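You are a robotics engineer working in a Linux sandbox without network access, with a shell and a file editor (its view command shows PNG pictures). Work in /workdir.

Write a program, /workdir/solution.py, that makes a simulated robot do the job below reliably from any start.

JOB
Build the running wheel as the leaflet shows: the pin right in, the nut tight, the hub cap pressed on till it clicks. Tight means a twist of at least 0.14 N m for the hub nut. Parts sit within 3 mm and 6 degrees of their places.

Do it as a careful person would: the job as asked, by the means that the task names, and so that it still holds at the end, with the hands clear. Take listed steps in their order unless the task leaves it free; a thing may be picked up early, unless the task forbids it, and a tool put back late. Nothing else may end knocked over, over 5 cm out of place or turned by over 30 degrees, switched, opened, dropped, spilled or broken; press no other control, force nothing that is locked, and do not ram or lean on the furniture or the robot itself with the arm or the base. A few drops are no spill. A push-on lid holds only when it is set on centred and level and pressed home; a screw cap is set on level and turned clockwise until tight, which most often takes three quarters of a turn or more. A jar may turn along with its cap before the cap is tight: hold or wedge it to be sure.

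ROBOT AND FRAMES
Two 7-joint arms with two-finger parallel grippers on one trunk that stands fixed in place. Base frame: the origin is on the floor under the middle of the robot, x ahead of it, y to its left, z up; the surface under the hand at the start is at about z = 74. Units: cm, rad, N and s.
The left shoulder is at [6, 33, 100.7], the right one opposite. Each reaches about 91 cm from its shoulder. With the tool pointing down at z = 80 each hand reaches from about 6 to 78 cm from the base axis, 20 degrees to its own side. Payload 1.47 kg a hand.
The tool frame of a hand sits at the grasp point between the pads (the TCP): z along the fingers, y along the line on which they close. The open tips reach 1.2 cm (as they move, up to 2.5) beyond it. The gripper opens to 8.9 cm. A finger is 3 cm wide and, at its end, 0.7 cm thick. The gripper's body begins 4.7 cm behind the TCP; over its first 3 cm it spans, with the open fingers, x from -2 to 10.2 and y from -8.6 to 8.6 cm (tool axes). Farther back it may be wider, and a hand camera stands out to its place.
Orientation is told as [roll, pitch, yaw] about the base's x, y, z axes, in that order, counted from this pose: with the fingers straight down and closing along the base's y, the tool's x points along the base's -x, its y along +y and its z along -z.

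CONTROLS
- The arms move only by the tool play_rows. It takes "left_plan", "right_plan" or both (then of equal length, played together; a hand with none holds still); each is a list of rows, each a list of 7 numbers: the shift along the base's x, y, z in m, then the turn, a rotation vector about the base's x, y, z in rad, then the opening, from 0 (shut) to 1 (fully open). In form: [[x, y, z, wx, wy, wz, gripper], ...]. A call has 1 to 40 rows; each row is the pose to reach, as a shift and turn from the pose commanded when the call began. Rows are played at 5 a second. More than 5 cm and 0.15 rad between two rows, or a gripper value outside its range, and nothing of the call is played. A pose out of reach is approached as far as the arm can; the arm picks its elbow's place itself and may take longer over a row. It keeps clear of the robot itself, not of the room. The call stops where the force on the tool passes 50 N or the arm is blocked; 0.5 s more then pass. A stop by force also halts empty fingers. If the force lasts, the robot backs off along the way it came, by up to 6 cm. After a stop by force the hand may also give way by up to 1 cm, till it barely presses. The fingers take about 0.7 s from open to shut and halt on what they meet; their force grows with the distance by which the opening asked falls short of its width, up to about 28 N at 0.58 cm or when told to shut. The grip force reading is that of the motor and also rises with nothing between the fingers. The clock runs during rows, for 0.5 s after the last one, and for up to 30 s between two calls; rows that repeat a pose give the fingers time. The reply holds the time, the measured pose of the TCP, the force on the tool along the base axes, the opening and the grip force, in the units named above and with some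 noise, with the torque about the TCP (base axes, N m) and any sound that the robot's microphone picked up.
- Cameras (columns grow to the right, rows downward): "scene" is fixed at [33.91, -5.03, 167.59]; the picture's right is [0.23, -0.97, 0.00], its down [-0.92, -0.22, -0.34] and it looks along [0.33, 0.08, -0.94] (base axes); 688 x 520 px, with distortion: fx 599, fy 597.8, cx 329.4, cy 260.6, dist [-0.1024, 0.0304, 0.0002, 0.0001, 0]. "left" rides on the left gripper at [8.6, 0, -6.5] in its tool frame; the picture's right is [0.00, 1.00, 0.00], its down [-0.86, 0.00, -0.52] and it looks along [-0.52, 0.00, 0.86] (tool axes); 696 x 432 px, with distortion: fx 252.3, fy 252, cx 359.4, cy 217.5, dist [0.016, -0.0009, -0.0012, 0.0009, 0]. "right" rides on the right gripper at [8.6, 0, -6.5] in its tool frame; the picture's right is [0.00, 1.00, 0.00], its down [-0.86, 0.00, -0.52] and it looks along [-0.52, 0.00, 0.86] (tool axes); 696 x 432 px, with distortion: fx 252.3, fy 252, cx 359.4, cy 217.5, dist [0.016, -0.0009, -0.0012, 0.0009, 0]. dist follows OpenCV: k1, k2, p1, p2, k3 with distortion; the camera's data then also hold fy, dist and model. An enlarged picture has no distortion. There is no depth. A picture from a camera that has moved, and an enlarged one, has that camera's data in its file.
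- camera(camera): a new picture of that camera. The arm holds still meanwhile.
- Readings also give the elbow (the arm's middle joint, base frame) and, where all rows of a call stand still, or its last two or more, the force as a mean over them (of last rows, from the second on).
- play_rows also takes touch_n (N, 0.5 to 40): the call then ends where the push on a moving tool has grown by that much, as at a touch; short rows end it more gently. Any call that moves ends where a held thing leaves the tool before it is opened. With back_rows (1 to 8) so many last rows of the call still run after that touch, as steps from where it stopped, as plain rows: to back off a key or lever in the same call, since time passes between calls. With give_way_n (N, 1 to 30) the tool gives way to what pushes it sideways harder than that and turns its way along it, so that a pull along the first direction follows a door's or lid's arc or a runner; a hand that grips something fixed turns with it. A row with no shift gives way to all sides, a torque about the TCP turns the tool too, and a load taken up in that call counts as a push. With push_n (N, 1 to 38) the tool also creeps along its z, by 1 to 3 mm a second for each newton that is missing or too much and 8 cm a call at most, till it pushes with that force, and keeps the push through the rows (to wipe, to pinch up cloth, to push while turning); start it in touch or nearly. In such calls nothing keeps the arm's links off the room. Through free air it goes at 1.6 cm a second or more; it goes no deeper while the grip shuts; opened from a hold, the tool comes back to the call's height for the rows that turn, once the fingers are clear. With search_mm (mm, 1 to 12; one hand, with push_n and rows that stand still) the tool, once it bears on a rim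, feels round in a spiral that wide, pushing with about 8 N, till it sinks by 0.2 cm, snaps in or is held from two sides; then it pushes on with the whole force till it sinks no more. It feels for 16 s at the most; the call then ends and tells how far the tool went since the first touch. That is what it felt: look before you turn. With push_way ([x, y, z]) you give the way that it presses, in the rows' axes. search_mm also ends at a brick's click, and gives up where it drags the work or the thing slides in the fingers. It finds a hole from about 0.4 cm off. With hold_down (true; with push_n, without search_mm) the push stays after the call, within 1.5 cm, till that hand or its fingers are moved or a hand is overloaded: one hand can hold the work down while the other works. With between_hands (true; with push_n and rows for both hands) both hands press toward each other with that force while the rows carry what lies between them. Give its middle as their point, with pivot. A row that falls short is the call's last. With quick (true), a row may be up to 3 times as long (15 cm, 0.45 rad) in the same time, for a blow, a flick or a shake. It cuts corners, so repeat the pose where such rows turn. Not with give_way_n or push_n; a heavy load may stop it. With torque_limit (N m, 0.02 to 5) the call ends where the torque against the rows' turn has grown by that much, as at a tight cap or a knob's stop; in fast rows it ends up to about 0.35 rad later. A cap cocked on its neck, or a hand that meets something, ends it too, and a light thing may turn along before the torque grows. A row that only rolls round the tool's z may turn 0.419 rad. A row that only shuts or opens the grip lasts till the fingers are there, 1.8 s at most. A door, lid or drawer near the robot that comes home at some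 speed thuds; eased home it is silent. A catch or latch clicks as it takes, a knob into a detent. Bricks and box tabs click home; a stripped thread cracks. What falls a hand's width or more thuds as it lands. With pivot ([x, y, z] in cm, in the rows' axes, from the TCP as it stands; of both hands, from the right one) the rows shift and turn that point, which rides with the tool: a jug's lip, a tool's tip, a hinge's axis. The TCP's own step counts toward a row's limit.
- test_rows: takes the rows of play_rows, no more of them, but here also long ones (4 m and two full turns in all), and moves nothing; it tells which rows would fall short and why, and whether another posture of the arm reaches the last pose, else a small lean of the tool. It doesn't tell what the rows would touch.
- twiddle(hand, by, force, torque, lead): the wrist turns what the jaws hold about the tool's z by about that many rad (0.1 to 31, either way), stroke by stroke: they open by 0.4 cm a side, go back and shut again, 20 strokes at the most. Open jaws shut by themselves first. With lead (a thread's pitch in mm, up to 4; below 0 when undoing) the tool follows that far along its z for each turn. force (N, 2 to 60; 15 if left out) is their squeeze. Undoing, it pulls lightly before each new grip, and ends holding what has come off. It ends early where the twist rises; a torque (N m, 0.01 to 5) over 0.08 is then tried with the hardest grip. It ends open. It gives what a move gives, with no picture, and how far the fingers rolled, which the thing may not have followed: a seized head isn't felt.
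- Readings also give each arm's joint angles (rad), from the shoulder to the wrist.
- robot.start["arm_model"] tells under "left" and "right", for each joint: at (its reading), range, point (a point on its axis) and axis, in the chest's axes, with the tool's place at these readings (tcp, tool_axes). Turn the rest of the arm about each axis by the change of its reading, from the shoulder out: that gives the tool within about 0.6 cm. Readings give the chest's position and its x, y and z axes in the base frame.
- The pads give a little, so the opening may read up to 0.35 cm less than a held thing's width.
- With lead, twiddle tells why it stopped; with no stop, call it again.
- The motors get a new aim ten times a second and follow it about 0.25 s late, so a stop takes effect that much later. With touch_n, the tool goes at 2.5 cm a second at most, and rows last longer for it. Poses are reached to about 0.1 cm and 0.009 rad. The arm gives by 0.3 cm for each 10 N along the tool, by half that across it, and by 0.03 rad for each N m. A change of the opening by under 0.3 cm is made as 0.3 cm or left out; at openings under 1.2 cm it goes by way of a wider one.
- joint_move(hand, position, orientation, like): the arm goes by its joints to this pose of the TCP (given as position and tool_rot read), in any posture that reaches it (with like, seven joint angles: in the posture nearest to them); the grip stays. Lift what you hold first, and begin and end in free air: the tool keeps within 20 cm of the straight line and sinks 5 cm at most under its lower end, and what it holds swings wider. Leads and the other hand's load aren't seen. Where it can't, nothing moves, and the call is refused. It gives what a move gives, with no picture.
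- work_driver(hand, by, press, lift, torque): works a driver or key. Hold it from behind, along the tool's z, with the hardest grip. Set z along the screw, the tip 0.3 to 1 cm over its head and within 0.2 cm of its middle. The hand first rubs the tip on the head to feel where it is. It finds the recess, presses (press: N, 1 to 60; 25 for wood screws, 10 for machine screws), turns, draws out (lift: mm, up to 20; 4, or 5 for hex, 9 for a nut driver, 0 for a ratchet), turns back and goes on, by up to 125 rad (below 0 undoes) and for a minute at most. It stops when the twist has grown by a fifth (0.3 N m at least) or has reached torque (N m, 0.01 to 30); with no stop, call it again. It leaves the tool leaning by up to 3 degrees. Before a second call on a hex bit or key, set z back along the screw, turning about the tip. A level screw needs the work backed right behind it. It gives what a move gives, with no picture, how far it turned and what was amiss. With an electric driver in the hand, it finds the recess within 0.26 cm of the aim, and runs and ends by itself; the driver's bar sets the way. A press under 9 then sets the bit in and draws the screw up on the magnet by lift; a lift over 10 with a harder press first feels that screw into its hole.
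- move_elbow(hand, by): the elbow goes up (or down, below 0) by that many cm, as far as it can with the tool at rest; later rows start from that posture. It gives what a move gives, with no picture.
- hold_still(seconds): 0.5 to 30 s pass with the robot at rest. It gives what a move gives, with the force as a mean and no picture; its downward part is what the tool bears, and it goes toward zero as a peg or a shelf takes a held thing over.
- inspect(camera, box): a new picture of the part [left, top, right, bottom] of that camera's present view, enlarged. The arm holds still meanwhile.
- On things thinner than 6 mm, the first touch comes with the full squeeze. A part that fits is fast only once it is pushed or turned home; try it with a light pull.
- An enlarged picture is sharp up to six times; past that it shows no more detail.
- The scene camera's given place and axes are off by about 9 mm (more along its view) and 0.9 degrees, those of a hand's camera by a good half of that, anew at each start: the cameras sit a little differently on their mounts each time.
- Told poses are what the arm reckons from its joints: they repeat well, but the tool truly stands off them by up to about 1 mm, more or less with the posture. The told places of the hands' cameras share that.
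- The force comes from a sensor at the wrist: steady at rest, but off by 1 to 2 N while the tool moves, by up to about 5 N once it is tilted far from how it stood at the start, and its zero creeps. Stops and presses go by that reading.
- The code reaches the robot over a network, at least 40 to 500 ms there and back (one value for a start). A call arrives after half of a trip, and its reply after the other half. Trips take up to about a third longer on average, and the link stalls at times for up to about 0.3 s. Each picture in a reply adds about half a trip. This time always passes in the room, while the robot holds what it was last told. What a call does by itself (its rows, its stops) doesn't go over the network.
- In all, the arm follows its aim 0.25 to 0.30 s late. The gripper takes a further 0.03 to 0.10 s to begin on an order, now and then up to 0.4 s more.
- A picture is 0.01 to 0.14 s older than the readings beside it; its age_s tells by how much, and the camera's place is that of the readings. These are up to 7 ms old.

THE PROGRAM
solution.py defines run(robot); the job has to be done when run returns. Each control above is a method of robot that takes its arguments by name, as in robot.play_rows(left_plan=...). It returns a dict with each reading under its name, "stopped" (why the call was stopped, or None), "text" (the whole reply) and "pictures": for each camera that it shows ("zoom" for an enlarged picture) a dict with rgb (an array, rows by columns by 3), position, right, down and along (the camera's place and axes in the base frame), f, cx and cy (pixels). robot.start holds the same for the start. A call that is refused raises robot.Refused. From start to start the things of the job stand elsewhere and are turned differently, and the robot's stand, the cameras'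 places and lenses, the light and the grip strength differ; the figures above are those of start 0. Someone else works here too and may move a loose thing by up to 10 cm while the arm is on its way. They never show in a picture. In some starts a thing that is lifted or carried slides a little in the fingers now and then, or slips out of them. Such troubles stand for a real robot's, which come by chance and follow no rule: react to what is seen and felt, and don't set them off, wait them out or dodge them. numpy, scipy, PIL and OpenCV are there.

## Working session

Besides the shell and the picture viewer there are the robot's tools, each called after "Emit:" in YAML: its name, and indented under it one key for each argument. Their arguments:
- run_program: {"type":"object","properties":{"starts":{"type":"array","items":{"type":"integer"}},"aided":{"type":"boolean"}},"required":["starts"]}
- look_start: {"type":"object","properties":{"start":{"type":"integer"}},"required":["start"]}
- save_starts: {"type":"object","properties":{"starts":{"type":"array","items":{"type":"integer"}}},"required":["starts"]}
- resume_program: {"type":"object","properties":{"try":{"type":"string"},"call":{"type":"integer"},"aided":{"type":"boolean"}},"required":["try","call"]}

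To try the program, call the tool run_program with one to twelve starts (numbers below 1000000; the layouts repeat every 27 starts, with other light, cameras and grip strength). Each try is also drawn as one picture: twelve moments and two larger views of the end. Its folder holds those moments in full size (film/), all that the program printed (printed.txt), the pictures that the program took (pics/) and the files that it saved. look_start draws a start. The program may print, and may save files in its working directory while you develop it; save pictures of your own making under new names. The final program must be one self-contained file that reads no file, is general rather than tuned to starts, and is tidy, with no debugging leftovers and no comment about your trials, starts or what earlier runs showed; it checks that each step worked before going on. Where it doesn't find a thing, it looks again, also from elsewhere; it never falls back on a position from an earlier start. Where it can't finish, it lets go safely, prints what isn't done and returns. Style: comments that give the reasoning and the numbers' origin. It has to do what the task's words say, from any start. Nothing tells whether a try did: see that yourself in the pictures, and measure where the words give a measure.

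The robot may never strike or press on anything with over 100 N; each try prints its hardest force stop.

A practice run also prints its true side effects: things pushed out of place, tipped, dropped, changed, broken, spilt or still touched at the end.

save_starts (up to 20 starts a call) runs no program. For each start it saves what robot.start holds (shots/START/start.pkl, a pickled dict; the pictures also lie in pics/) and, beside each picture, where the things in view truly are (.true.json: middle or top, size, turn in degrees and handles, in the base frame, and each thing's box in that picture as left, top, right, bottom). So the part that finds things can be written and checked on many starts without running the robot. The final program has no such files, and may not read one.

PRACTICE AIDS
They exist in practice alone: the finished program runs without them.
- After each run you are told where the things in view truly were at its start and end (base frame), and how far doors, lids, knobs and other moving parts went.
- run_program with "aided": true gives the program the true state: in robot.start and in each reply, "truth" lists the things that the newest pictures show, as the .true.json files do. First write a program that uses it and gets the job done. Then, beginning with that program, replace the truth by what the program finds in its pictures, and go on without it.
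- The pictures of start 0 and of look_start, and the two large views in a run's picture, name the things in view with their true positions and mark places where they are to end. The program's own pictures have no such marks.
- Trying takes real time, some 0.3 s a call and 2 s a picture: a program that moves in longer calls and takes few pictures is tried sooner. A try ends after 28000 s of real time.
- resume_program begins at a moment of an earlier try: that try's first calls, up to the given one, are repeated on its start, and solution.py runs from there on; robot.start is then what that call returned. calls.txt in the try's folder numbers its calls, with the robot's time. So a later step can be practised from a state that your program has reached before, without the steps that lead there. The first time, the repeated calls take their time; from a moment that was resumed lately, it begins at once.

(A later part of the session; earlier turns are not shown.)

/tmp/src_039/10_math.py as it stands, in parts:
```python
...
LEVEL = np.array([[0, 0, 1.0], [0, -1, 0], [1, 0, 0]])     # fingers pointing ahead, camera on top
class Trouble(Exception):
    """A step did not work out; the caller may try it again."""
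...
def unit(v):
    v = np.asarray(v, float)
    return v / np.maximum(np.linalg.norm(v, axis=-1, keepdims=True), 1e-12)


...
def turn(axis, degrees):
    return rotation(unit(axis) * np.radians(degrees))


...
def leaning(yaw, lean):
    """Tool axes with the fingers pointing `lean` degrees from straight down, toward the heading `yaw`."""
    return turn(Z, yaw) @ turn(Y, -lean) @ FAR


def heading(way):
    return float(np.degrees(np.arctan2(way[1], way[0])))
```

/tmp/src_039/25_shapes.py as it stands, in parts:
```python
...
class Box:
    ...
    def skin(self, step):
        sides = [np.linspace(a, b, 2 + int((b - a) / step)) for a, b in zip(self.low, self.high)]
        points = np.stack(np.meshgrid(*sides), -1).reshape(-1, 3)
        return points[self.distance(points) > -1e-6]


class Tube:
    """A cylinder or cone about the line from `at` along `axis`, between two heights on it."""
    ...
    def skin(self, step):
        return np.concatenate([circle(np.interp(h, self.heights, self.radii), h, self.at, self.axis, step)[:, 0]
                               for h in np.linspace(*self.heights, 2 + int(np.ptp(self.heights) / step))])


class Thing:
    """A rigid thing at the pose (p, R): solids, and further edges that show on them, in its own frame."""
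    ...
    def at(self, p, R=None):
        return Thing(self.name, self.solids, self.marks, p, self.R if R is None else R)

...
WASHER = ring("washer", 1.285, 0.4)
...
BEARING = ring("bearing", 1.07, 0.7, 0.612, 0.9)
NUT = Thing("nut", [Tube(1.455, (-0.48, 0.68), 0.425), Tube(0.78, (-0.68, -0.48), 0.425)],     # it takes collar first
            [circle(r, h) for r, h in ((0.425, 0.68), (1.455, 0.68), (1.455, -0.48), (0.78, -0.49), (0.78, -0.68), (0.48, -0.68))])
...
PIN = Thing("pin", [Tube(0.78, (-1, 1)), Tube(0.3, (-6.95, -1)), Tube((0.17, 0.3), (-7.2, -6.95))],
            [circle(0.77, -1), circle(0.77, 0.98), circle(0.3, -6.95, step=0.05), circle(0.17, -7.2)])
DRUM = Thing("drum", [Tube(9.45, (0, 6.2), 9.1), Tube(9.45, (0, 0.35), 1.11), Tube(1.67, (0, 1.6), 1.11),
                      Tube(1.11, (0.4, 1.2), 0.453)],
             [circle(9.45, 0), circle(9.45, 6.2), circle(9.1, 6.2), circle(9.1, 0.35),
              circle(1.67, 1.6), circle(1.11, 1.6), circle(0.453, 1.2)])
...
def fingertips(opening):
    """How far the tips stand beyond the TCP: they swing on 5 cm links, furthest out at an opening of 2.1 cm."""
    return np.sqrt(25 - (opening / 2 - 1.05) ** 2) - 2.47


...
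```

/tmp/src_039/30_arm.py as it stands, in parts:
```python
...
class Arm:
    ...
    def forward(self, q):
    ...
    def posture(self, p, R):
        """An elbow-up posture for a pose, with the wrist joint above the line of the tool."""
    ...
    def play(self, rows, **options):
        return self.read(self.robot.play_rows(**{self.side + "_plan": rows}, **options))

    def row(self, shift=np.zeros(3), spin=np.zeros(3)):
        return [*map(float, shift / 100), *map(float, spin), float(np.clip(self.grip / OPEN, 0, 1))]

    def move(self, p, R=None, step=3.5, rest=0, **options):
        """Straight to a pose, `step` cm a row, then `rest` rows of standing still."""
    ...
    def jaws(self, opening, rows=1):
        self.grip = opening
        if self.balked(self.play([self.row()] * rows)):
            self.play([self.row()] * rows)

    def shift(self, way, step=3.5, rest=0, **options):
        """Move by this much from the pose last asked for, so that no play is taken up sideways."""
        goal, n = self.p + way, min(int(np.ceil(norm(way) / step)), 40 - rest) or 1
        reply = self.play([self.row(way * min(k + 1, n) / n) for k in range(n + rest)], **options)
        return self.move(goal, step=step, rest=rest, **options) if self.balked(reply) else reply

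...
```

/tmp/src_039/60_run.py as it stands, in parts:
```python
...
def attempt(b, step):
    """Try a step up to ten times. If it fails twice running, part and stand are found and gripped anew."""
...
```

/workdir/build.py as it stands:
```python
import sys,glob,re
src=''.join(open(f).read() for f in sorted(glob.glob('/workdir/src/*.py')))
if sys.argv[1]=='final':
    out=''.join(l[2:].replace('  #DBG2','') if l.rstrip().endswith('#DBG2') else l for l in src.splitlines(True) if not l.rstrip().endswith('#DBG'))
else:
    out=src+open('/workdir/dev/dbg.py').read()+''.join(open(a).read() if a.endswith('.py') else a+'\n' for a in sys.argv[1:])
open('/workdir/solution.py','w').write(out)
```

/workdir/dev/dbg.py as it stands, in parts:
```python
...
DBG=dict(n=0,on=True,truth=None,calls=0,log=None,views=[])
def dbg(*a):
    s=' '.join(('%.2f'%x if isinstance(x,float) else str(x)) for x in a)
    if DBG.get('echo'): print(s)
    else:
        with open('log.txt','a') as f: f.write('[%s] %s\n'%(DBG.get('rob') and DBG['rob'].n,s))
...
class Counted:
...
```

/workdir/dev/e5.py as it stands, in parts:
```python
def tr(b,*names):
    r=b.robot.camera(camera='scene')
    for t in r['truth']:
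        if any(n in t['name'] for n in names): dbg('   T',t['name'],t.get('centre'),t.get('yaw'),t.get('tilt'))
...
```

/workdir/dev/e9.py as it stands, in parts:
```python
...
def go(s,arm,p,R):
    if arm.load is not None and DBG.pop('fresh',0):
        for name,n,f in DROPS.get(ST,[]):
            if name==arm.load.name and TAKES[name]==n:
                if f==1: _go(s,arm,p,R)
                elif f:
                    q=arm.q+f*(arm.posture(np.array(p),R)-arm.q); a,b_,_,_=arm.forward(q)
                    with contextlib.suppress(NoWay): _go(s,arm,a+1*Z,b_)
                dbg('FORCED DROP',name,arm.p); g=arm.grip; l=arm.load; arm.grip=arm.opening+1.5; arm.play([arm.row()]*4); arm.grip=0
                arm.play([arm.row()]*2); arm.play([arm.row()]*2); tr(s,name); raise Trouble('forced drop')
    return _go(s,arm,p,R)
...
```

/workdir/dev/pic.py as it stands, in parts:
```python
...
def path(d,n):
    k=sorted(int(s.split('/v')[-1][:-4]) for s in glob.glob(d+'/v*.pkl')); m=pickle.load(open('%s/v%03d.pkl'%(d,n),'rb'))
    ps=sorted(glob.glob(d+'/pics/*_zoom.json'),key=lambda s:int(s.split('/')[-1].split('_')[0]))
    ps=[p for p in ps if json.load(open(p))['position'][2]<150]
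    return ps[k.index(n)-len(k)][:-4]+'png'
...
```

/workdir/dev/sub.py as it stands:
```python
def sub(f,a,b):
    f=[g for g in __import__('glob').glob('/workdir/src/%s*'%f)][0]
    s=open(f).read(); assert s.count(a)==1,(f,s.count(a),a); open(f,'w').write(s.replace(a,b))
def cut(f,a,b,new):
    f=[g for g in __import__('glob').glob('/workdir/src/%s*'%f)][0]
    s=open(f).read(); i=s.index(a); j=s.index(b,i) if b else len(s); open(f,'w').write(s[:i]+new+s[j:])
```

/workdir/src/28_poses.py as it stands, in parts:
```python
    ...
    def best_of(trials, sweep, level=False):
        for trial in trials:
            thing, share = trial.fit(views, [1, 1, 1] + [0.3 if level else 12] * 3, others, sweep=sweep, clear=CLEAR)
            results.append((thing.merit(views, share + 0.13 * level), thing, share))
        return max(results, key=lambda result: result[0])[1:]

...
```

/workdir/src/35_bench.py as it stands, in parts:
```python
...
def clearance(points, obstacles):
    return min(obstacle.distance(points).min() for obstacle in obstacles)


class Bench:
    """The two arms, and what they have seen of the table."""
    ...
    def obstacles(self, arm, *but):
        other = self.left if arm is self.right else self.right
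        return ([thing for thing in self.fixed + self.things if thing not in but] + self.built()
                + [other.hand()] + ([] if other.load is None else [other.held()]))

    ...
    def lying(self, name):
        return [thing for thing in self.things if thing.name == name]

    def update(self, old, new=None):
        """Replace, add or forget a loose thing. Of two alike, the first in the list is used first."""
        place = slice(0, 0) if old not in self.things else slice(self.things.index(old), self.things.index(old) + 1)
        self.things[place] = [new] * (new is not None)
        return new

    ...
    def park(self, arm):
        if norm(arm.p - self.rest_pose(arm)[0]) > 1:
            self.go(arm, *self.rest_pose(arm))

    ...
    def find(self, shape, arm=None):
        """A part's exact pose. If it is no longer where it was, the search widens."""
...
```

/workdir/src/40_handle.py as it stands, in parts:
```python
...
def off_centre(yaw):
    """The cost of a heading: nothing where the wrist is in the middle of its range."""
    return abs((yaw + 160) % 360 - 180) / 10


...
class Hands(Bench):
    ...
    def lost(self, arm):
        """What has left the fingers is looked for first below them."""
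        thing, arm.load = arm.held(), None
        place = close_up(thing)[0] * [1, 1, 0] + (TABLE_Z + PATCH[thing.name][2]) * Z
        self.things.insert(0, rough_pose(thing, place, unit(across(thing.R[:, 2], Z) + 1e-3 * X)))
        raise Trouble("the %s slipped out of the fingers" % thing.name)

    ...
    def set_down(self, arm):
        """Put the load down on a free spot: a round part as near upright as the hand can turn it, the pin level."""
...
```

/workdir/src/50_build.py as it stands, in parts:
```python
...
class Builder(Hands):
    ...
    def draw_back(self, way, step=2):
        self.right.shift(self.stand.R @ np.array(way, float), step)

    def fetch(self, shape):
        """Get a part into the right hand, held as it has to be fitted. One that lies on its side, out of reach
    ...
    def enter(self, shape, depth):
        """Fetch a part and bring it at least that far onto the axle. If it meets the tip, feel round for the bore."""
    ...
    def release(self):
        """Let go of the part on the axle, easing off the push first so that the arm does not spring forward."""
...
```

```bash
cd /workdir; python3 - <<'E'
import sys; sys.path.insert(0,'dev')
from sub import sub
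sub('28','''            thing, share = best_of([guess.at(p + 6.3 * Z - 3.1 * R[:, 2], R) for R in turns], [5, 5, 0.7])
''','''            thing, _ = best_of([guess.at(p + 6.3 * Z - 3.1 * R[:, 2], R) for R in turns], [5, 5, 0.7])
            thing, share = best_of([thing], [1, 1, 0.5])
''')
E
python3 dev/t15.py 039:2712:425:drum 039:2712:446:drum 039:2712:463:drum
cat > dev/e10.py <<'E'
ST=os.getcwd()[-4:]
DRUMS={'2712':1,'2700':1,'2723':.9,'2720':1}
RINGS={'2702':[(52,-16),(44,-5)],'2713':[(42,-12),(56,-20)],'2719':[(57,-16),(55,-9)],'2726':[(48,-22),(60,-20)]}
NUTS={'2701':(43,-6),'2710':(57,-9),'2717':(45,-16),'2721':(48,0)}
_go=Bench.go
def go(s,arm,p,R):
    if arm.load is not None and arm.load.name=='drum' and arm is s.right and R[0,2]>.8 and DBG.pop('drop',0):
        f=DRUMS[ST]
        if f==1: _go(s,arm,p,R)
        else:
            q=arm.q+f*(arm.posture(np.array(p),R)-arm.q); a,b_,_,_=arm.forward(q); _go(s,arm,a+1*Z,b_)
        dbg('FORCED DROP',arm.p); arm.grip=arm.opening+1.5; arm.play([arm.row()]*4); arm.grip=0
        arm.play([arm.row()]*2); arm.play([arm.row()]*2); tr(s,'drum'); raise Trouble('forced drop')
    return _go(s,arm,p,R)
Bench.go=go
def on_edge(b,shape,xy,k=0):
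    arm=b.right; attempt(b,lambda:b.fetch(shape)); t=None
    for z in (82.5,83.5,85,87):
      for yaw in (25,10,40):
        R=turn(Z,yaw)@turn(Y,4)@LEVEL; p=np.array([*xy,z])-R@arm.load.p
        if t is None and clearance(p+arm.skin()@R.T,b.obstacles(arm))>.8 and arm.posture(p,R) is not None and arm.posture(p+8*Z,R) is not None: t=p,R
    p,R=t; b.go(arm,p+8*Z,R); arm.move(p,R,touch_n=6); arm.jaws(arm.opening+1.5,4); arm.shift(9*Z)
    with contextlib.suppress(Trouble): b.lost(arm)
    b.park(arm); tr(b,shape.name)
def run(robot):
    b=Builder(Counted(robot)); attempt(b,b.survey); arm=b.right
    try:
        if ST in DRUMS:
            attempt(b,b.raise_upright); b.joined+= [PIN.at([0,-4.2,1.8],turn(X,90))]; DBG['drop']=1
            attempt(b,lambda:b.enter(DRUM,1.1)); dbg('RESULT drum on'); b.release(); b.draw_back([-9,0,0])
        elif ST in RINGS:
            for shape,xy in zip((WASHER,BEARING),RINGS[ST]):
                twin=b.lying(shape.name)[1]; on_edge(b,shape,xy)
                b.update(twin); b.fixed.append(Thing('twin',[Tube(1.5,(-1,1))],p=twin.p))
                if ST in('2702','2719'): b.things[0]=b.things[0].at(b.things[0].p+[-3,7,0])
                try: attempt(b,lambda:b.fetch(shape)); dbg('RESULT held',shape.name); b.set_down(arm)
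                except Trouble as e: dbg('RESULT failed',e)
        else:
            on_edge(b,NUT,NUTS[ST]); th=b.find(NUT)
            if abs(th.R[2,2])<.5:
                way=unit(th.R[:,2]*[1,1,0]); R=leaning(heading(way)+90 if off_centre(heading(way)+90)<off_centre(heading(way)-90) else heading(way)-90,0)
                p=th.p-2.6*way+(0.7+fingertips(0))*Z; arm.jaws(0); b.go(arm,p+7*Z,R); arm.move(p,R,step=1,touch_n=5); arm.shift(3.6*way,.3,touch_n=8); arm.shift(7*Z); arm.jaws(4); b.park(arm); tr(b,'nut')
            attempt(b,lambda:b.fetch(NUT)); dbg('RESULT held nut'); b.set_down(arm); b.find(NUT)
    except Trouble as e: print('Stopped',e)
E
python3 build.py dev/e5.py dev/e10.py && python3 -c "import solution"
```

```text
039:2712:425:drum [53.58 15.53 84.59] z [-0.99  0.01 -0.16] x [ 0.16 -0.22 -0.96] share 0.73 10s
039:2712:446:drum [53.84 17.71 84.32] z [-0.98 -0.2   0.  ] x [ 0.04 -0.18 -0.98] share 0.68 10s
039:2712:463:drum [54.02 16.57 84.29] z [-0.97 -0.25 -0.  ] x [-0.04  0.18 -0.98] share 0.91 10s
```

Emit:
run_program:
  starts: [2712,2700,2723,2720,2702,2713,2719,2726,2701,2710,2717,2721]
  aided: true

```text
start 2712: the program ran to its end; ended at 357 s after 247 calls; force stops 0; side effects: runner upright is still touched; picture: runs/040_start2712/film.png
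truly, at the start (base frame, cm): wheel upright middle [63.7, 0.8, 79.8], turned -90.0 degrees; locking pin middle [48.4, -5.1, 75.2], turned 121.0 degrees; nylon washer middle [70.5, -7.2, 75.9], turned -90.0 degrees; nylon washer middle [70.5, -13.7, 75.9], turned -90.0 degrees; axle spacer middle [74.1, 15.9, 75.5], turned 154.0 degrees; ball bearing middle [64.5, -7.2, 76.0], turned -90.0 degrees; ball bearing middle [64.5, -13.7, 76.0], turned -90.0 degrees; wheel drum middle [64.0, 35.8, 78.0], turned -90.0 degrees; hub nut middle [58.5, -13.7, 75.6], turned -90.0 degrees; hub cap middle [38.2, -12.2, 74.8], turned -119.0 degrees; running wheel work board middle [63.0, 14.3, 75.1], turned -90.0 degrees; wheel foot middle [64.0, 14.3, 77.1], turned -90.0 degrees; blue t-shirt middle [73.3, -33.7, 77.5], its own corners (two of the hem, then the upper outer ends) [[65.5, -34.4, 74.5], [72.7, -33.4, 74.5], [78.3, -43.8, 74.5], [67.9, -26.1, 74.5]], the middle of its top edge [81.8, -36.1, 74.9], 20% lying open; laundry basket middle [73.0, -35.0, 78.0], turned -90.0 degrees
truly, at the end (base frame, cm): wheel upright middle [64.9, 14.3, 83.2], turned -90.0 degrees; locking pin middle [48.3, -5.1, 75.2], turned 121.0 degrees; nylon washer middle [70.5, -7.2, 75.9], turned -90.0 degrees; nylon washer middle [70.5, -13.7, 75.9], turned -90.0 degrees; axle spacer middle [40.4, 0.5, 74.6], turned 135.0 degrees; ball bearing middle [64.5, -7.2, 76.0], turned -90.0 degrees; ball bearing middle [64.5, -13.7, 76.0], turned -90.0 degrees; wheel drum middle [60.2, 14.3, 87.8], turned -71.0 degrees; hub nut middle [58.5, -13.7, 75.6], turned -90.0 degrees; hub cap middle [38.2, -12.2, 74.8], turned -119.0 degrees; wheel foot middle [64.1, 14.3, 77.1], turned -90.0 degrees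; running wheel work board middle [63.0, 14.3, 75.1], turned -90.0 degrees; leaflet middle [90.8, 8.7, 87.3], turned -94.0 degrees

start 2700: the program ran to its end; ended at 515 s after 272 calls; force stops 0; side effects: runner upright is still touched; picture: runs/040_start2700/film.png
truly, at the start (base frame, cm): wheel upright middle [63.7, -4.2, 79.8], turned -90.0 degrees; locking pin middle [47.1, -11.9, 74.6], turned -93.0 degrees; nylon washer middle [70.5, -12.2, 75.9], turned -90.0 degrees; nylon washer middle [70.5, -18.7, 75.9], turned -90.0 degrees; axle spacer middle [73.9, 11.4, 75.5], turned -72.0 degrees; ball bearing middle [64.5, -12.2, 76.0], turned -90.0 degrees; ball bearing middle [64.5, -18.7, 76.0], turned -90.0 degrees; wheel drum middle [64.1, 28.3, 78.0], turned -91.0 degrees; hub nut middle [57.0, -24.4, 75.6], turned -70.0 degrees; hub cap middle [48.8, -19.9, 75.7], turned 75.0 degrees; wheel foot middle [64.0, 9.3, 77.1], turned -90.0 degrees; running wheel work board middle [63.0, 9.3, 75.1], turned -90.0 degrees
truly, at the end (base frame, cm): wheel upright middle [64.7, 9.1, 83.2], turned -89.0 degrees; locking pin middle [47.1, -11.9, 74.6], turned -93.0 degrees; nylon washer middle [70.5, -12.2, 75.9], turned -90.0 degrees; nylon washer middle [70.5, -18.7, 75.9], turned -90.0 degrees; axle spacer middle [42.8, -5.0, 74.6], turned -93.0 degrees; ball bearing middle [64.5, -12.2, 76.0], turned -90.0 degrees; ball bearing middle [64.5, -18.7, 76.0], turned -90.0 degrees; wheel drum middle [60.0, 9.1, 87.7], turned -67.0 degrees; hub nut middle [57.0, -24.4, 75.6], turned -70.0 degrees; hub cap middle [48.8, -19.9, 75.7], turned 75.0 degrees; wheel foot middle [63.9, 9.1, 77.1], turned -90.0 degrees; running wheel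 work board middle [63.0, 9.3, 75.1], turned -90.0 degrees; leaflet middle [92.7, 13.1, 87.3], turned -89.0 degrees

start 2723: the program ran to its end; ended at 348 s after 215 calls; force stops 0; side effects: runner upright is still touched; picture: runs/040_start2723/film.png
truly, at the start (base frame, cm): wheel upright middle [68.7, 0.8, 79.8], turned -90.0 degrees; locking pin middle [53.0, 3.9, 75.1], turned -111.0 degrees; nylon washer middle [75.5, -7.2, 75.9], turned -90.0 degrees; nylon washer middle [75.5, -13.7, 75.9], turned -90.0 degrees; axle spacer middle [68.4, -3.3, 75.5], turned -179.0 degrees; ball bearing middle [69.5, -7.2, 76.0], turned -90.0 degrees; ball bearing middle [69.5, -13.7, 76.0], turned -90.0 degrees; wheel drum middle [69.0, 35.8, 78.0], turned -90.0 degrees; hub nut middle [64.6, -16.1, 75.6], turned 119.0 degrees; hub cap middle [59.1, -21.0, 74.8], turned -108.0 degrees; running wheel work board middle [68.0, 14.3, 75.1], turned -90.0 degrees; wheel foot middle [69.0, 14.3, 77.1], turned -90.0 degrees
truly, at the end (base frame, cm): wheel upright middle [67.1, 14.3, 83.2], turned -90.0 degrees; locking pin middle [52.9, 3.9, 75.1], turned -112.0 degrees; nylon washer middle [75.5, -7.2, 75.9], turned -90.0 degrees; nylon washer middle [75.5, -13.7, 75.9], turned -90.0 degrees; axle spacer middle [68.4, -3.3, 75.5], turned -179.0 degrees; ball bearing middle [69.5, -7.2, 76.0], turned -90.0 degrees; ball bearing middle [69.5, -13.7, 76.0], turned -90.0 degrees; wheel drum middle [62.4, 14.2, 87.8], turned -80.0 degrees; hub nut middle [64.6, -16.1, 75.6], turned 119.0 degrees; hub cap middle [59.1, -21.0, 74.8], turned -108.0 degrees; wheel foot middle [66.3, 14.3, 77.1], turned -90.0 degrees; running wheel work board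 middle [68.0, 14.3, 75.1], turned -90.0 degrees; leaflet middle [96.5, 15.4, 87.3], turned -85.0 degrees

start 2720: the program ran to its end; ended at 512 s after 316 calls; force stops 0; side effects: runner upright is still touched; picture: runs/040_start2720/film.png
truly, at the start (base frame, cm): wheel upright middle [68.7, -9.2, 79.8], turned -90.0 degrees; locking pin middle [52.6, -9.2, 75.2], turned -23.0 degrees; nylon washer middle [75.5, -17.2, 75.9], turned -90.0 degrees; nylon washer middle [75.5, -23.7, 75.9], turned -90.0 degrees; axle spacer middle [63.4, -14.3, 75.5], turned -12.0 degrees; ball bearing middle [69.5, -17.2, 76.0], turned -90.0 degrees; ball bearing middle [69.5, -23.7, 76.0], turned -90.0 degrees; wheel drum middle [65.3, 26.2, 78.0], turned -14.0 degrees; hub nut middle [59.2, -18.9, 75.6], turned 124.0 degrees; hub cap middle [47.0, -25.6, 74.8], turned 143.0 degrees; blue t-shirt middle [78.3, -43.7, 77.5], its own corners (two of the hem, then the upper outer ends) [[70.5, -44.4, 74.5], [77.7, -43.4, 74.5], [83.4, -53.8, 74.5], [72.9, -36.1, 74.5]], the middle of its top edge [86.8, -46.1, 74.9], 20% lying open; laundry basket middle [78.0, -45.0, 78.0], turned -90.0 degrees; running wheel work board middle [68.0, 4.3, 75.1], turned -90.0 degrees
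truly, at the end (base frame, cm): wheel upright middle [66.2, 4.4, 83.2], turned -90.0 degrees; locking pin middle [52.6, -9.2, 75.2], turned -23.0 degrees; nylon washer middle [75.5, -17.2, 75.9], turned -90.0 degrees; nylon washer middle [75.5, -23.7, 75.9], turned -90.0 degrees; axle spacer middle [63.4, -14.3, 75.5], turned -12.0 degrees; ball bearing middle [69.5, -17.2, 76.0], turned -90.0 degrees; ball bearing middle [69.5, -23.7, 76.0], turned -90.0 degrees; wheel drum middle [61.5, 4.3, 87.7], turned -111.0 degrees; hub nut middle [59.2, -18.9, 75.6], turned 124.0 degrees; hub cap middle [47.0, -25.6, 74.8], turned 143.0 degrees; wheel foot middle [65.4, 4.4, 77.1], turned -90.0 degrees; running wheel work board middle [68.0, 4.3, 75.1], turned -90.0 degrees; leaflet middle [96.2, 10.8, 87.3], turned -93.0 degrees

start 2702: the program crashed; ended at 66 s after 47 calls; force stops 0; side effects: runner washer0 is still touched; picture: runs/040_start2702/film.png
truly, at the start (base frame, cm): wheel upright middle [63.7, -4.2, 79.8], turned -90.0 degrees; locking pin middle [52.8, -12.0, 75.7], turned -73.0 degrees; nylon washer middle [70.5, -12.2, 75.9], turned -90.0 degrees; nylon washer middle [70.5, -18.7, 75.9], turned -90.0 degrees; axle spacer middle [74.1, -9.1, 75.5], turned -145.0 degrees; ball bearing middle [64.5, -12.2, 76.0], turned -90.0 degrees; ball bearing middle [64.5, -18.7, 76.0], turned -90.0 degrees; wheel drum middle [65.7, 31.8, 78.0], turned -70.0 degrees; hub nut middle [58.5, -18.7, 75.6], turned -90.0 degrees; hub cap middle [51.7, -26.4, 74.8], turned 175.0 degrees; blue t-shirt middle [73.3, -38.7, 77.5], its own corners (two of the hem, then the upper outer ends) [[65.5, -39.4, 74.5], [72.7, -38.4, 74.5], [78.3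, -48.8, 74.5], [67.9, -31.1, 74.5]], the middle of its top edge [81.8, -41.1, 74.9], 20% lying open; laundry basket middle [73.0, -40.0, 78.0], turned -90.0 degrees; running wheel work board middle [63.0, 9.3, 75.1], turned -90.0 degrees; wheel foot middle [64.0, 9.3, 77.1], turned -90.0 degrees
truly, at the end (base frame, cm): wheel upright middle [63.7, -4.2, 79.8], turned -90.0 degrees; locking pin middle [52.8, -12.0, 75.7], turned -73.0 degrees; nylon washer middle [70.5, -12.1, 83.9], turned -89.0 degrees; nylon washer middle [70.5, -18.7, 75.9], turned -90.0 degrees; axle spacer middle [74.1, -9.1, 75.5], turned -145.0 degrees; ball bearing middle [64.5, -12.2, 76.0], turned -90.0 degrees; ball bearing middle [64.5, -18.7, 76.0], turned -90.0 degrees; wheel drum middle [65.7, 31.8, 78.0], turned -70.0 degrees; hub nut middle [58.5, -18.7, 75.6], turned -90.0 degrees; hub cap middle [51.7, -26.4, 74.8], turned 175.0 degrees; wheel foot middle [64.0, 9.3, 77.1], turned -90.0 degrees; running wheel work board middle [63.0, 9.3, 75.1], turned -90.0 degrees; blue t-shirt middle [73.3, -38.7, 77.5], its own corners (two of the hem, then the upper outer ends) [[65.5, -39.4, 74.5], [72.7, -38.4, 74.5], [78.3, -48.8, 74.5], [67.9, -31.1, 74.5]], the middle of its top edge [81.8, -41.1, 74.9], 20% lying open; laundry basket middle [73.0, -40.0, 78.0], turned -90.0 degrees; leaflet middle [90.7, 14.6, 87.3], turned -90.0 degrees
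Traceback (most recent call last):
  File "solution.py", line 2046, in run
    twin=b.lying(shape.name)[1]; on_edge(b,shape,xy)
                                 ~~~~~~~^^^^^^^^^^^^
  File "solution.py", line 2035, in on_edge
    p,R=t; b.go(arm,p+8*Z,R); arm.move(p,R,touch_n=6); arm.jaws(arm.opening+1.5,4); arm.shift(9*Z)
    ^^^
TypeError: cannot unpack non-iterable NoneType object

start 2713: the program crashed; ended at 56 s after 46 calls; force stops 0; side effects: runner washer1 is still touched; picture: runs/040_start2713/film.png
truly, at the start (base frame, cm): wheel upright middle [63.7, -4.2, 79.8], turned -90.0 degrees; locking pin middle [49.1, -2.9, 75.4], turned -51.0 degrees; nylon washer middle [70.5, -12.2, 75.9], turned -90.0 degrees; nylon washer middle [70.5, -18.7, 75.9], turned -90.0 degrees; axle spacer middle [76.6, 4.3, 75.5], turned 45.0 degrees; ball bearing middle [64.5, -12.2, 76.0], turned -90.0 degrees; ball bearing middle [64.5, -18.7, 76.0], turned -90.0 degrees; wheel drum middle [64.0, 30.8, 78.0], turned -90.0 degrees; hub nut middle [64.2, -23.4, 75.6], turned -58.0 degrees; hub cap middle [53.3, -24.1, 75.7], turned 47.0 degrees; blue t-shirt middle [73.3, -38.7, 77.5], its own corners (two of the hem, then the upper outer ends) [[65.5, -39.4, 74.5], [72.7, -38.4, 74.5], [78.3, -48.8, 74.5], [67.9, -31.1, 74.5]], the middle of its top edge [81.8, -41.1, 74.9], 20% lying open; laundry basket middle [73.0, -40.0, 78.0], turned -90.0 degrees; wheel foot middle [64.0, 9.3, 77.1], turned -90.0 degrees; running wheel work board middle [63.0, 9.3, 75.1], turned -90.0 degrees
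truly, at the end (base frame, cm): wheel upright middle [63.7, -4.2, 79.8], turned -90.0 degrees; locking pin middle [49.1, -2.9, 75.4], turned -51.0 degrees; nylon washer middle [70.5, -12.2, 75.9], turned -90.0 degrees; nylon washer middle [70.6, -18.7, 83.9], turned -90.0 degrees; axle spacer middle [76.6, 4.3, 75.5], turned 45.0 degrees; ball bearing middle [64.5, -12.2, 76.0], turned -90.0 degrees; ball bearing middle [64.5, -18.7, 76.0], turned -90.0 degrees; wheel drum middle [64.0, 30.8, 78.0], turned -90.0 degrees; hub nut middle [64.2, -23.4, 75.6], turned -58.0 degrees; hub cap middle [53.3, -24.1, 75.7], turned 47.0 degrees; blue t-shirt middle [73.3, -38.7, 77.5], its own corners (two of the hem, then the upper outer ends) [[65.5, -39.4, 74.5], [72.7, -38.4, 74.5], [78.3, -48.8, 74.5], [67.9, -31.1, 74.5]], the middle of its top edge [81.8, -41.1, 74.9], 20% lying open; laundry basket middle [73.0, -40.0, 78.0], turned -90.0 degrees; wheel foot middle [64.0, 9.3, 77.1], turned -90.0 degrees; running wheel work board middle [63.0, 9.3, 75.1], turned -90.0 degrees; leaflet middle [92.3, 16.4, 87.3], turned -92.0 degrees
Traceback (most recent call last):
  File "solution.py", line 2046, in run
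    twin=b.lying(shape.name)[1]; on_edge(b,shape,xy)
                                 ~~~~~~~^^^^^^^^^^^^
  File "solution.py", line 2035, in on_edge
    p,R=t; b.go(arm,p+8*Z,R); arm.move(p,R,touch_n=6); arm.jaws(arm.opening+1.5,4); arm.shift(9*Z)
    ^^^
TypeError: cannot unpack non-iterable NoneType object

start 2719: the program crashed; ended at 188 s after 132 calls; force stops 0; side effects: runner bearing1 is still touched; picture: runs/040_start2719/film.png
truly, at the start (base frame, cm): wheel upright middle [63.7, -4.2, 79.8], turned -90.0 degrees; locking pin middle [44.9, -11.9, 74.6], turned -72.0 degrees; nylon washer middle [70.5, -12.2, 75.9], turned -90.0 degrees; nylon washer middle [70.5, -18.7, 75.9], turned -90.0 degrees; axle spacer middle [75.5, -10.2, 75.5], turned -23.0 degrees; ball bearing middle [64.5, -12.2, 76.0], turned -90.0 degrees; ball bearing middle [64.5, -18.7, 76.0], turned -90.0 degrees; wheel drum middle [65.1, 29.9, 78.0], turned 104.0 degrees; hub nut middle [55.5, -16.7, 75.6], turned 43.0 degrees; hub cap middle [45.6, -25.6, 74.8], turned 61.0 degrees; running wheel work board middle [63.0, 9.3, 75.1], turned -90.0 degrees; wheel foot middle [64.0, 9.3, 77.1], turned -90.0 degrees; blue t-shirt middle [73.3, -38.7, 77.5], its own corners (two of the hem, then the upper outer ends) [[65.5, -39.4, 74.5], [72.7, -38.4, 74.5], [78.3, -48.8, 74.5], [67.9, -31.1, 74.5]], the middle of its top edge [81.8, -41.1, 74.9], 20% lying open; laundry basket middle [73.0, -40.0, 78.0], turned -90.0 degrees
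truly, at the end (base frame, cm): 
Traceback (most recent call last):
  File "solution.py", line 2046, in run
    twin=b.lying(shape.name)[1]; on_edge(b,shape,xy)
                                 ~~~~~~~^^^^^^^^^^^^
  File "solution.py", line 2035, in on_edge
    p,R=t; b.go(arm,p+8*Z,R); arm.move(p,R,touch_n=6); arm.jaws(arm.opening+1.5,4); arm.shift(9*Z)
    ^^^
TypeError: cannot unpack non-iterable NoneType object

start 2726: the program crashed; ended at 64 s after 47 calls; force stops 0; side effects: runner washer0 is still touched; picture: runs/040_start2726/film.png
truly, at the start (base frame, cm): wheel upright middle [68.7, -4.2, 79.8], turned -90.0 degrees; locking pin middle [54.9, -11.6, 75.5], turned -107.0 degrees; nylon washer middle [75.5, -12.2, 75.9], turned -90.0 degrees; nylon washer middle [75.5, -18.7, 75.9], turned -90.0 degrees; axle spacer middle [81.6, -9.6, 75.5], turned -4.0 degrees; ball bearing middle [69.5, -12.2, 76.0], turned -90.0 degrees; ball bearing middle [69.5, -18.7, 76.0], turned -90.0 degrees; wheel drum middle [69.0, 30.8, 78.0], turned -90.0 degrees; hub nut middle [60.5, -25.8, 74.9], turned 15.0 degrees; hub cap middle [50.1, -21.6, 74.8], turned 122.0 degrees; running wheel work board middle [68.0, 9.3, 75.1], turned -90.0 degrees; wheel foot middle [69.0, 9.3, 77.1], turned -90.0 degrees
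truly, at the end (base frame, cm): wheel upright middle [68.7, -4.2, 79.8], turned -90.0 degrees; locking pin middle [54.9, -11.6, 75.5], turned -107.0 degrees; nylon washer middle [75.5, -12.2, 83.9], turned -89.0 degrees; nylon washer middle [75.5, -18.7, 75.9], turned -90.0 degrees; axle spacer middle [81.6, -9.6, 75.5], turned -4.0 degrees; ball bearing middle [69.5, -12.2, 76.0], turned -90.0 degrees; ball bearing middle [69.5, -18.7, 76.0], turned -90.0 degrees; wheel drum middle [69.0, 30.8, 78.0], turned -90.0 degrees; hub nut middle [60.5, -25.8, 74.9], turned 15.0 degrees; hub cap middle [50.1, -21.6, 74.8], turned 122.0 degrees; wheel foot middle [69.0, 9.3, 77.1], turned -90.0 degrees; leaflet middle [95.7, 2.0, 87.3], turned -85.0 degrees; running wheel work board middle [68.0, 9.3, 75.1], turned -90.0 degrees; blue t-shirt middle [78.3, -38.7, 77.5], its own corners (two of the hem, then the upper outer ends) [[70.5, -39.4, 74.5], [77.7, -38.4, 74.5], [83.3, -48.8, 74.5], [72.9, -31.1, 74.5]], the middle of its top edge [86.8, -41.1, 74.9], 20% lying open; laundry basket middle [78.0, -40.0, 78.0], turned -90.0 degrees
Traceback (most recent call last):
  File "solution.py", line 2046, in run
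    twin=b.lying(shape.name)[1]; on_edge(b,shape,xy)
                                 ~~~~~~~^^^^^^^^^^^^
  File "solution.py", line 2035, in on_edge
    p,R=t; b.go(arm,p+8*Z,R); arm.move(p,R,touch_n=6); arm.jaws(arm.opening+1.5,4); arm.shift(9*Z)
    ^^^
TypeError: cannot unpack non-iterable NoneType object

start 2701: the program crashed; ended at 64 s after 49 calls; force stops 0; side effects: runner nut is still touched; picture: runs/040_start2701/film.png
truly, at the start (base frame, cm): wheel upright middle [63.7, -4.2, 79.8], turned -90.0 degrees; locking pin middle [51.8, -6.3, 76.1], turned -90.0 degrees; nylon washer middle [70.5, -12.2, 75.9], turned -90.0 degrees; nylon washer middle [70.5, -18.7, 75.9], turned -90.0 degrees; axle spacer middle [74.5, 4.0, 75.5], turned 124.0 degrees; ball bearing middle [64.5, -12.2, 76.0], turned -90.0 degrees; ball bearing middle [64.5, -18.7, 76.0], turned -90.0 degrees; wheel drum middle [58.7, 31.8, 78.0], turned -98.0 degrees; hub nut middle [62.1, -24.2, 75.6], turned 116.0 degrees; hub cap middle [37.2, -15.9, 74.8], turned 125.0 degrees; running wheel work board middle [63.0, 9.3, 75.1], turned -90.0 degrees; wheel foot middle [64.0, 9.3, 77.1], turned -90.0 degrees
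truly, at the end (base frame, cm): wheel upright middle [63.7, -4.2, 79.8], turned -90.0 degrees; locking pin middle [51.8, -6.3, 76.1], turned -90.0 degrees; nylon washer middle [70.5, -12.2, 75.9], turned -90.0 degrees; nylon washer middle [70.5, -18.7, 75.9], turned -90.0 degrees; axle spacer middle [74.5, 4.0, 75.5], turned 124.0 degrees; ball bearing middle [64.5, -12.2, 76.0], turned -90.0 degrees; ball bearing middle [64.5, -18.7, 76.0], turned -90.0 degrees; wheel drum middle [58.7, 31.8, 78.0], turned -98.0 degrees; hub nut middle [62.1, -24.2, 83.6], turned 115.0 degrees; hub cap middle [37.2, -15.9, 74.8], turned 125.0 degrees; blue t-shirt middle [73.2, -38.7, 77.5], its own corners (two of the hem, then the upper outer ends) [[65.5, -39.4, 74.5], [72.7, -38.5, 74.5], [78.3, -48.8, 74.5], [67.8, -31.2, 74.5]], the middle of its top edge [81.8, -41.1, 74.9], 20% lying open; laundry basket middle [73.0, -40.0, 78.0], turned -90.0 degrees; wheel foot middle [64.0, 9.3, 77.1], turned -90.0 degrees; running wheel work board middle [63.0, 9.3, 75.1], turned -90.0 degrees
Traceback (most recent call last):
  File "solution.py", line 2052, in run
    on_edge(b,NUT,NUTS[ST]); th=b.find(NUT)
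    ~~~~~~~^^^^^^^^^^^^^^^^
  File "solution.py", line 2035, in on_edge
    p,R=t; b.go(arm,p+8*Z,R); arm.move(p,R,touch_n=6); arm.jaws(arm.opening+1.5,4); arm.shift(9*Z)
    ^^^
TypeError: cannot unpack non-iterable NoneType object

start 2710: the program crashed; ended at 69 s after 46 calls; force stops 0; side effects: runner nut is still touched; picture: runs/040_start2710/film.png
truly, at the start (base frame, cm): wheel upright middle [63.7, -4.2, 79.8], turned -90.0 degrees; locking pin middle [47.8, -9.6, 75.1], turned 112.0 degrees; nylon washer middle [70.5, -12.2, 75.9], turned -90.0 degrees; nylon washer middle [70.5, -18.7, 75.9], turned -90.0 degrees; axle spacer middle [77.4, 10.7, 75.5], turned 93.0 degrees; ball bearing middle [64.5, -12.2, 76.0], turned -90.0 degrees; ball bearing middle [64.5, -18.7, 76.0], turned -90.0 degrees; wheel drum middle [60.9, 31.1, 78.0], turned 26.0 degrees; hub nut middle [58.5, -18.7, 75.6], turned -90.0 degrees; hub cap middle [40.9, -17.4, 74.8], turned 136.0 degrees; blue t-shirt middle [73.2, -38.7, 77.5], its own corners (two of the hem, then the upper outer ends) [[65.5, -39.4, 74.5], [72.7, -38.5, 74.5], [78.3, -48.8, 74.5], [67.8, -31.2, 74.5]], the middle of its top edge [81.8, -41.1, 74.9], 20% lying open; wheel foot middle [64.0, 9.3, 77.1], turned -90.0 degrees; running wheel work board middle [63.0, 9.3, 75.1], turned -90.0 degrees; laundry basket middle [73.0, -40.0, 78.0], turned -90.0 degrees
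truly, at the end (base frame, cm): wheel upright middle [63.7, -4.2, 79.8], turned -90.0 degrees; locking pin middle [47.8, -9.6, 75.1], turned 112.0 degrees; nylon washer middle [70.5, -12.2, 75.9], turned -90.0 degrees; nylon washer middle [70.5, -18.7, 75.9], turned -90.0 degrees; axle spacer middle [77.4, 10.7, 75.5], turned 93.0 degrees; ball bearing middle [64.5, -12.2, 76.0], turned -90.0 degrees; ball bearing middle [64.5, -18.7, 76.0], turned -90.0 degrees; wheel drum middle [60.9, 31.1, 78.0], turned 26.0 degrees; hub nut middle [58.5, -18.7, 83.6], turned -90.0 degrees; hub cap middle [40.9, -17.4, 74.8], turned 136.0 degrees; blue t-shirt middle [73.2, -38.7, 77.5], its own corners (two of the hem, then the upper outer ends) [[65.5, -39.4, 74.5], [72.7, -38.5, 74.5], [78.3, -48.8, 74.5], [67.8, -31.2, 74.5]], the middle of its top edge [81.8, -41.1, 74.9], 20% lying open; laundry basket middle [73.0, -40.0, 78.0], turned -90.0 degrees; wheel foot middle [64.0, 9.3, 77.1], turned -90.0 degrees; running wheel work board middle [63.0, 9.3, 75.1], turned -90.0 degrees; leaflet middle [91.6, 5.5, 87.3], turned -93.0 degrees
Traceback (most recent call last):
  File "solution.py", line 2052, in run
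    on_edge(b,NUT,NUTS[ST]); th=b.find(NUT)
    ~~~~~~~^^^^^^^^^^^^^^^^
  File "solution.py", line 2035, in on_edge
    p,R=t; b.go(arm,p+8*Z,R); arm.move(p,R,touch_n=6); arm.jaws(arm.opening+1.5,4); arm.shift(9*Z)
    ^^^
TypeError: cannot unpack non-iterable NoneType object

start 2717: the program crashed; ended at 71 s after 45 calls; force stops 0; side effects: runner nut is still touched; picture: runs/040_start2717/film.png
truly, at the start (base frame, cm): wheel upright middle [63.7, -4.2, 79.8], turned -90.0 degrees; locking pin middle [43.5, -11.4, 74.6], turned 73.0 degrees; nylon washer middle [70.5, -12.2, 75.9], turned -90.0 degrees; nylon washer middle [70.5, -18.7, 75.9], turned -90.0 degrees; axle spacer middle [58.5, -12.2, 75.5], turned -90.0 degrees; ball bearing middle [64.5, -12.2, 76.0], turned -90.0 degrees; ball bearing middle [64.5, -18.7, 76.0], turned -90.0 degrees; wheel drum middle [64.0, 30.8, 78.0], turned -90.0 degrees; hub nut middle [56.1, -24.6, 75.6], turned -45.0 degrees; hub cap middle [43.6, -22.5, 74.8], turned 25.0 degrees; blue t-shirt middle [73.3, -38.7, 77.5], its own corners (two of the hem, then the upper outer ends) [[65.5, -39.4, 74.5], [72.7, -38.4, 74.5], [78.3, -48.8, 74.5], [67.9, -31.1, 74.5]], the middle of its top edge [81.8, -41.1, 74.9], 20% lying open; laundry basket middle [73.0, -40.0, 78.0], turned -90.0 degrees; running wheel work board middle [63.0, 9.3, 75.1], turned -90.0 degrees; wheel foot middle [64.0, 9.3, 77.1], turned -90.0 degrees
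truly, at the end (base frame, cm): wheel upright middle [63.7, -4.2, 79.8], turned -90.0 degrees; locking pin middle [43.5, -11.4, 74.6], turned 73.0 degrees; nylon washer middle [70.5, -12.2, 75.9], turned -90.0 degrees; nylon washer middle [70.5, -18.7, 75.9], turned -90.0 degrees; axle spacer middle [58.5, -12.2, 75.5], turned -90.0 degrees; ball bearing middle [64.5, -12.2, 76.0], turned -90.0 degrees; ball bearing middle [64.5, -18.7, 76.0], turned -90.0 degrees; wheel drum middle [64.0, 30.8, 78.0], turned -90.0 degrees; hub nut middle [56.1, -24.6, 83.6], turned -45.0 degrees; hub cap middle [43.6, -22.5, 74.8], turned 25.0 degrees; blue t-shirt middle [73.3, -38.7, 77.5], its own corners (two of the hem, then the upper outer ends) [[65.5, -39.4, 74.5], [72.7, -38.4, 74.5], [78.3, -48.8, 74.5], [67.9, -31.1, 74.5]], the middle of its top edge [81.8, -41.1, 74.9], 20% lying open; laundry basket middle [73.0, -40.0, 78.0], turned -90.0 degrees; running wheel work board middle [63.0, 9.3, 75.1], turned -90.0 degrees; wheel foot middle [64.0, 9.3, 77.1], turned -90.0 degrees
Traceback (most recent call last):
  File "solution.py", line 2052, in run
    on_edge(b,NUT,NUTS[ST]); th=b.find(NUT)
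    ~~~~~~~^^^^^^^^^^^^^^^^
  File "solution.py", line 2035, in on_edge
    p,R=t; b.go(arm,p+8*Z,R); arm.move(p,R,touch_n=6); arm.jaws(arm.opening+1.5,4); arm.shift(9*Z)
    ^^^
TypeError: cannot unpack non-iterable NoneType object

start 2721: the program ran to its end; ended at 181 s after 124 calls; force stops 0; side effects: none; picture: runs/040_start2721/film.png
truly, at the start (base frame, cm): wheel upright middle [68.7, 0.8, 79.8], turned -90.0 degrees; locking pin middle [51.0, -2.3, 74.6], turned -89.0 degrees; nylon washer middle [75.5, -7.2, 75.9], turned -90.0 degrees; nylon washer middle [75.5, -13.7, 75.9], turned -90.0 degrees; axle spacer middle [64.7, -4.4, 75.5], turned 46.0 degrees; ball bearing middle [69.5, -7.2, 76.0], turned -90.0 degrees; ball bearing middle [69.5, -13.7, 76.0], turned -90.0 degrees; wheel drum middle [71.5, 35.3, 78.0], turned -111.0 degrees; hub nut middle [61.9, -14.0, 75.6], turned 172.0 degrees; hub cap middle [46.2, -11.8, 74.8], turned 42.0 degrees
truly, at the end (base frame, cm): wheel upright middle [68.7, 0.8, 79.8], turned -90.0 degrees; locking pin middle [50.4, -2.3, 74.6], turned -92.0 degrees; nylon washer middle [75.5, -7.2, 75.9], turned -90.0 degrees; nylon washer middle [75.5, -13.7, 75.9], turned -90.0 degrees; axle spacer middle [64.7, -4.4, 75.5], turned 46.0 degrees; ball bearing middle [69.5, -7.2, 76.0], turned -90.0 degrees; ball bearing middle [69.5, -13.7, 76.0], turned -90.0 degrees; wheel drum middle [71.5, 35.3, 78.0], turned -111.0 degrees; hub nut middle [47.9, 0.1, 74.7], turned 115.0 degrees; hub cap middle [46.2, -11.8, 74.8], turned 42.0 degrees; running wheel work board middle [68.0, 14.3, 75.1], turned -90.0 degrees; wheel foot middle [69.0, 14.3, 77.1], turned -90.0 degrees
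```

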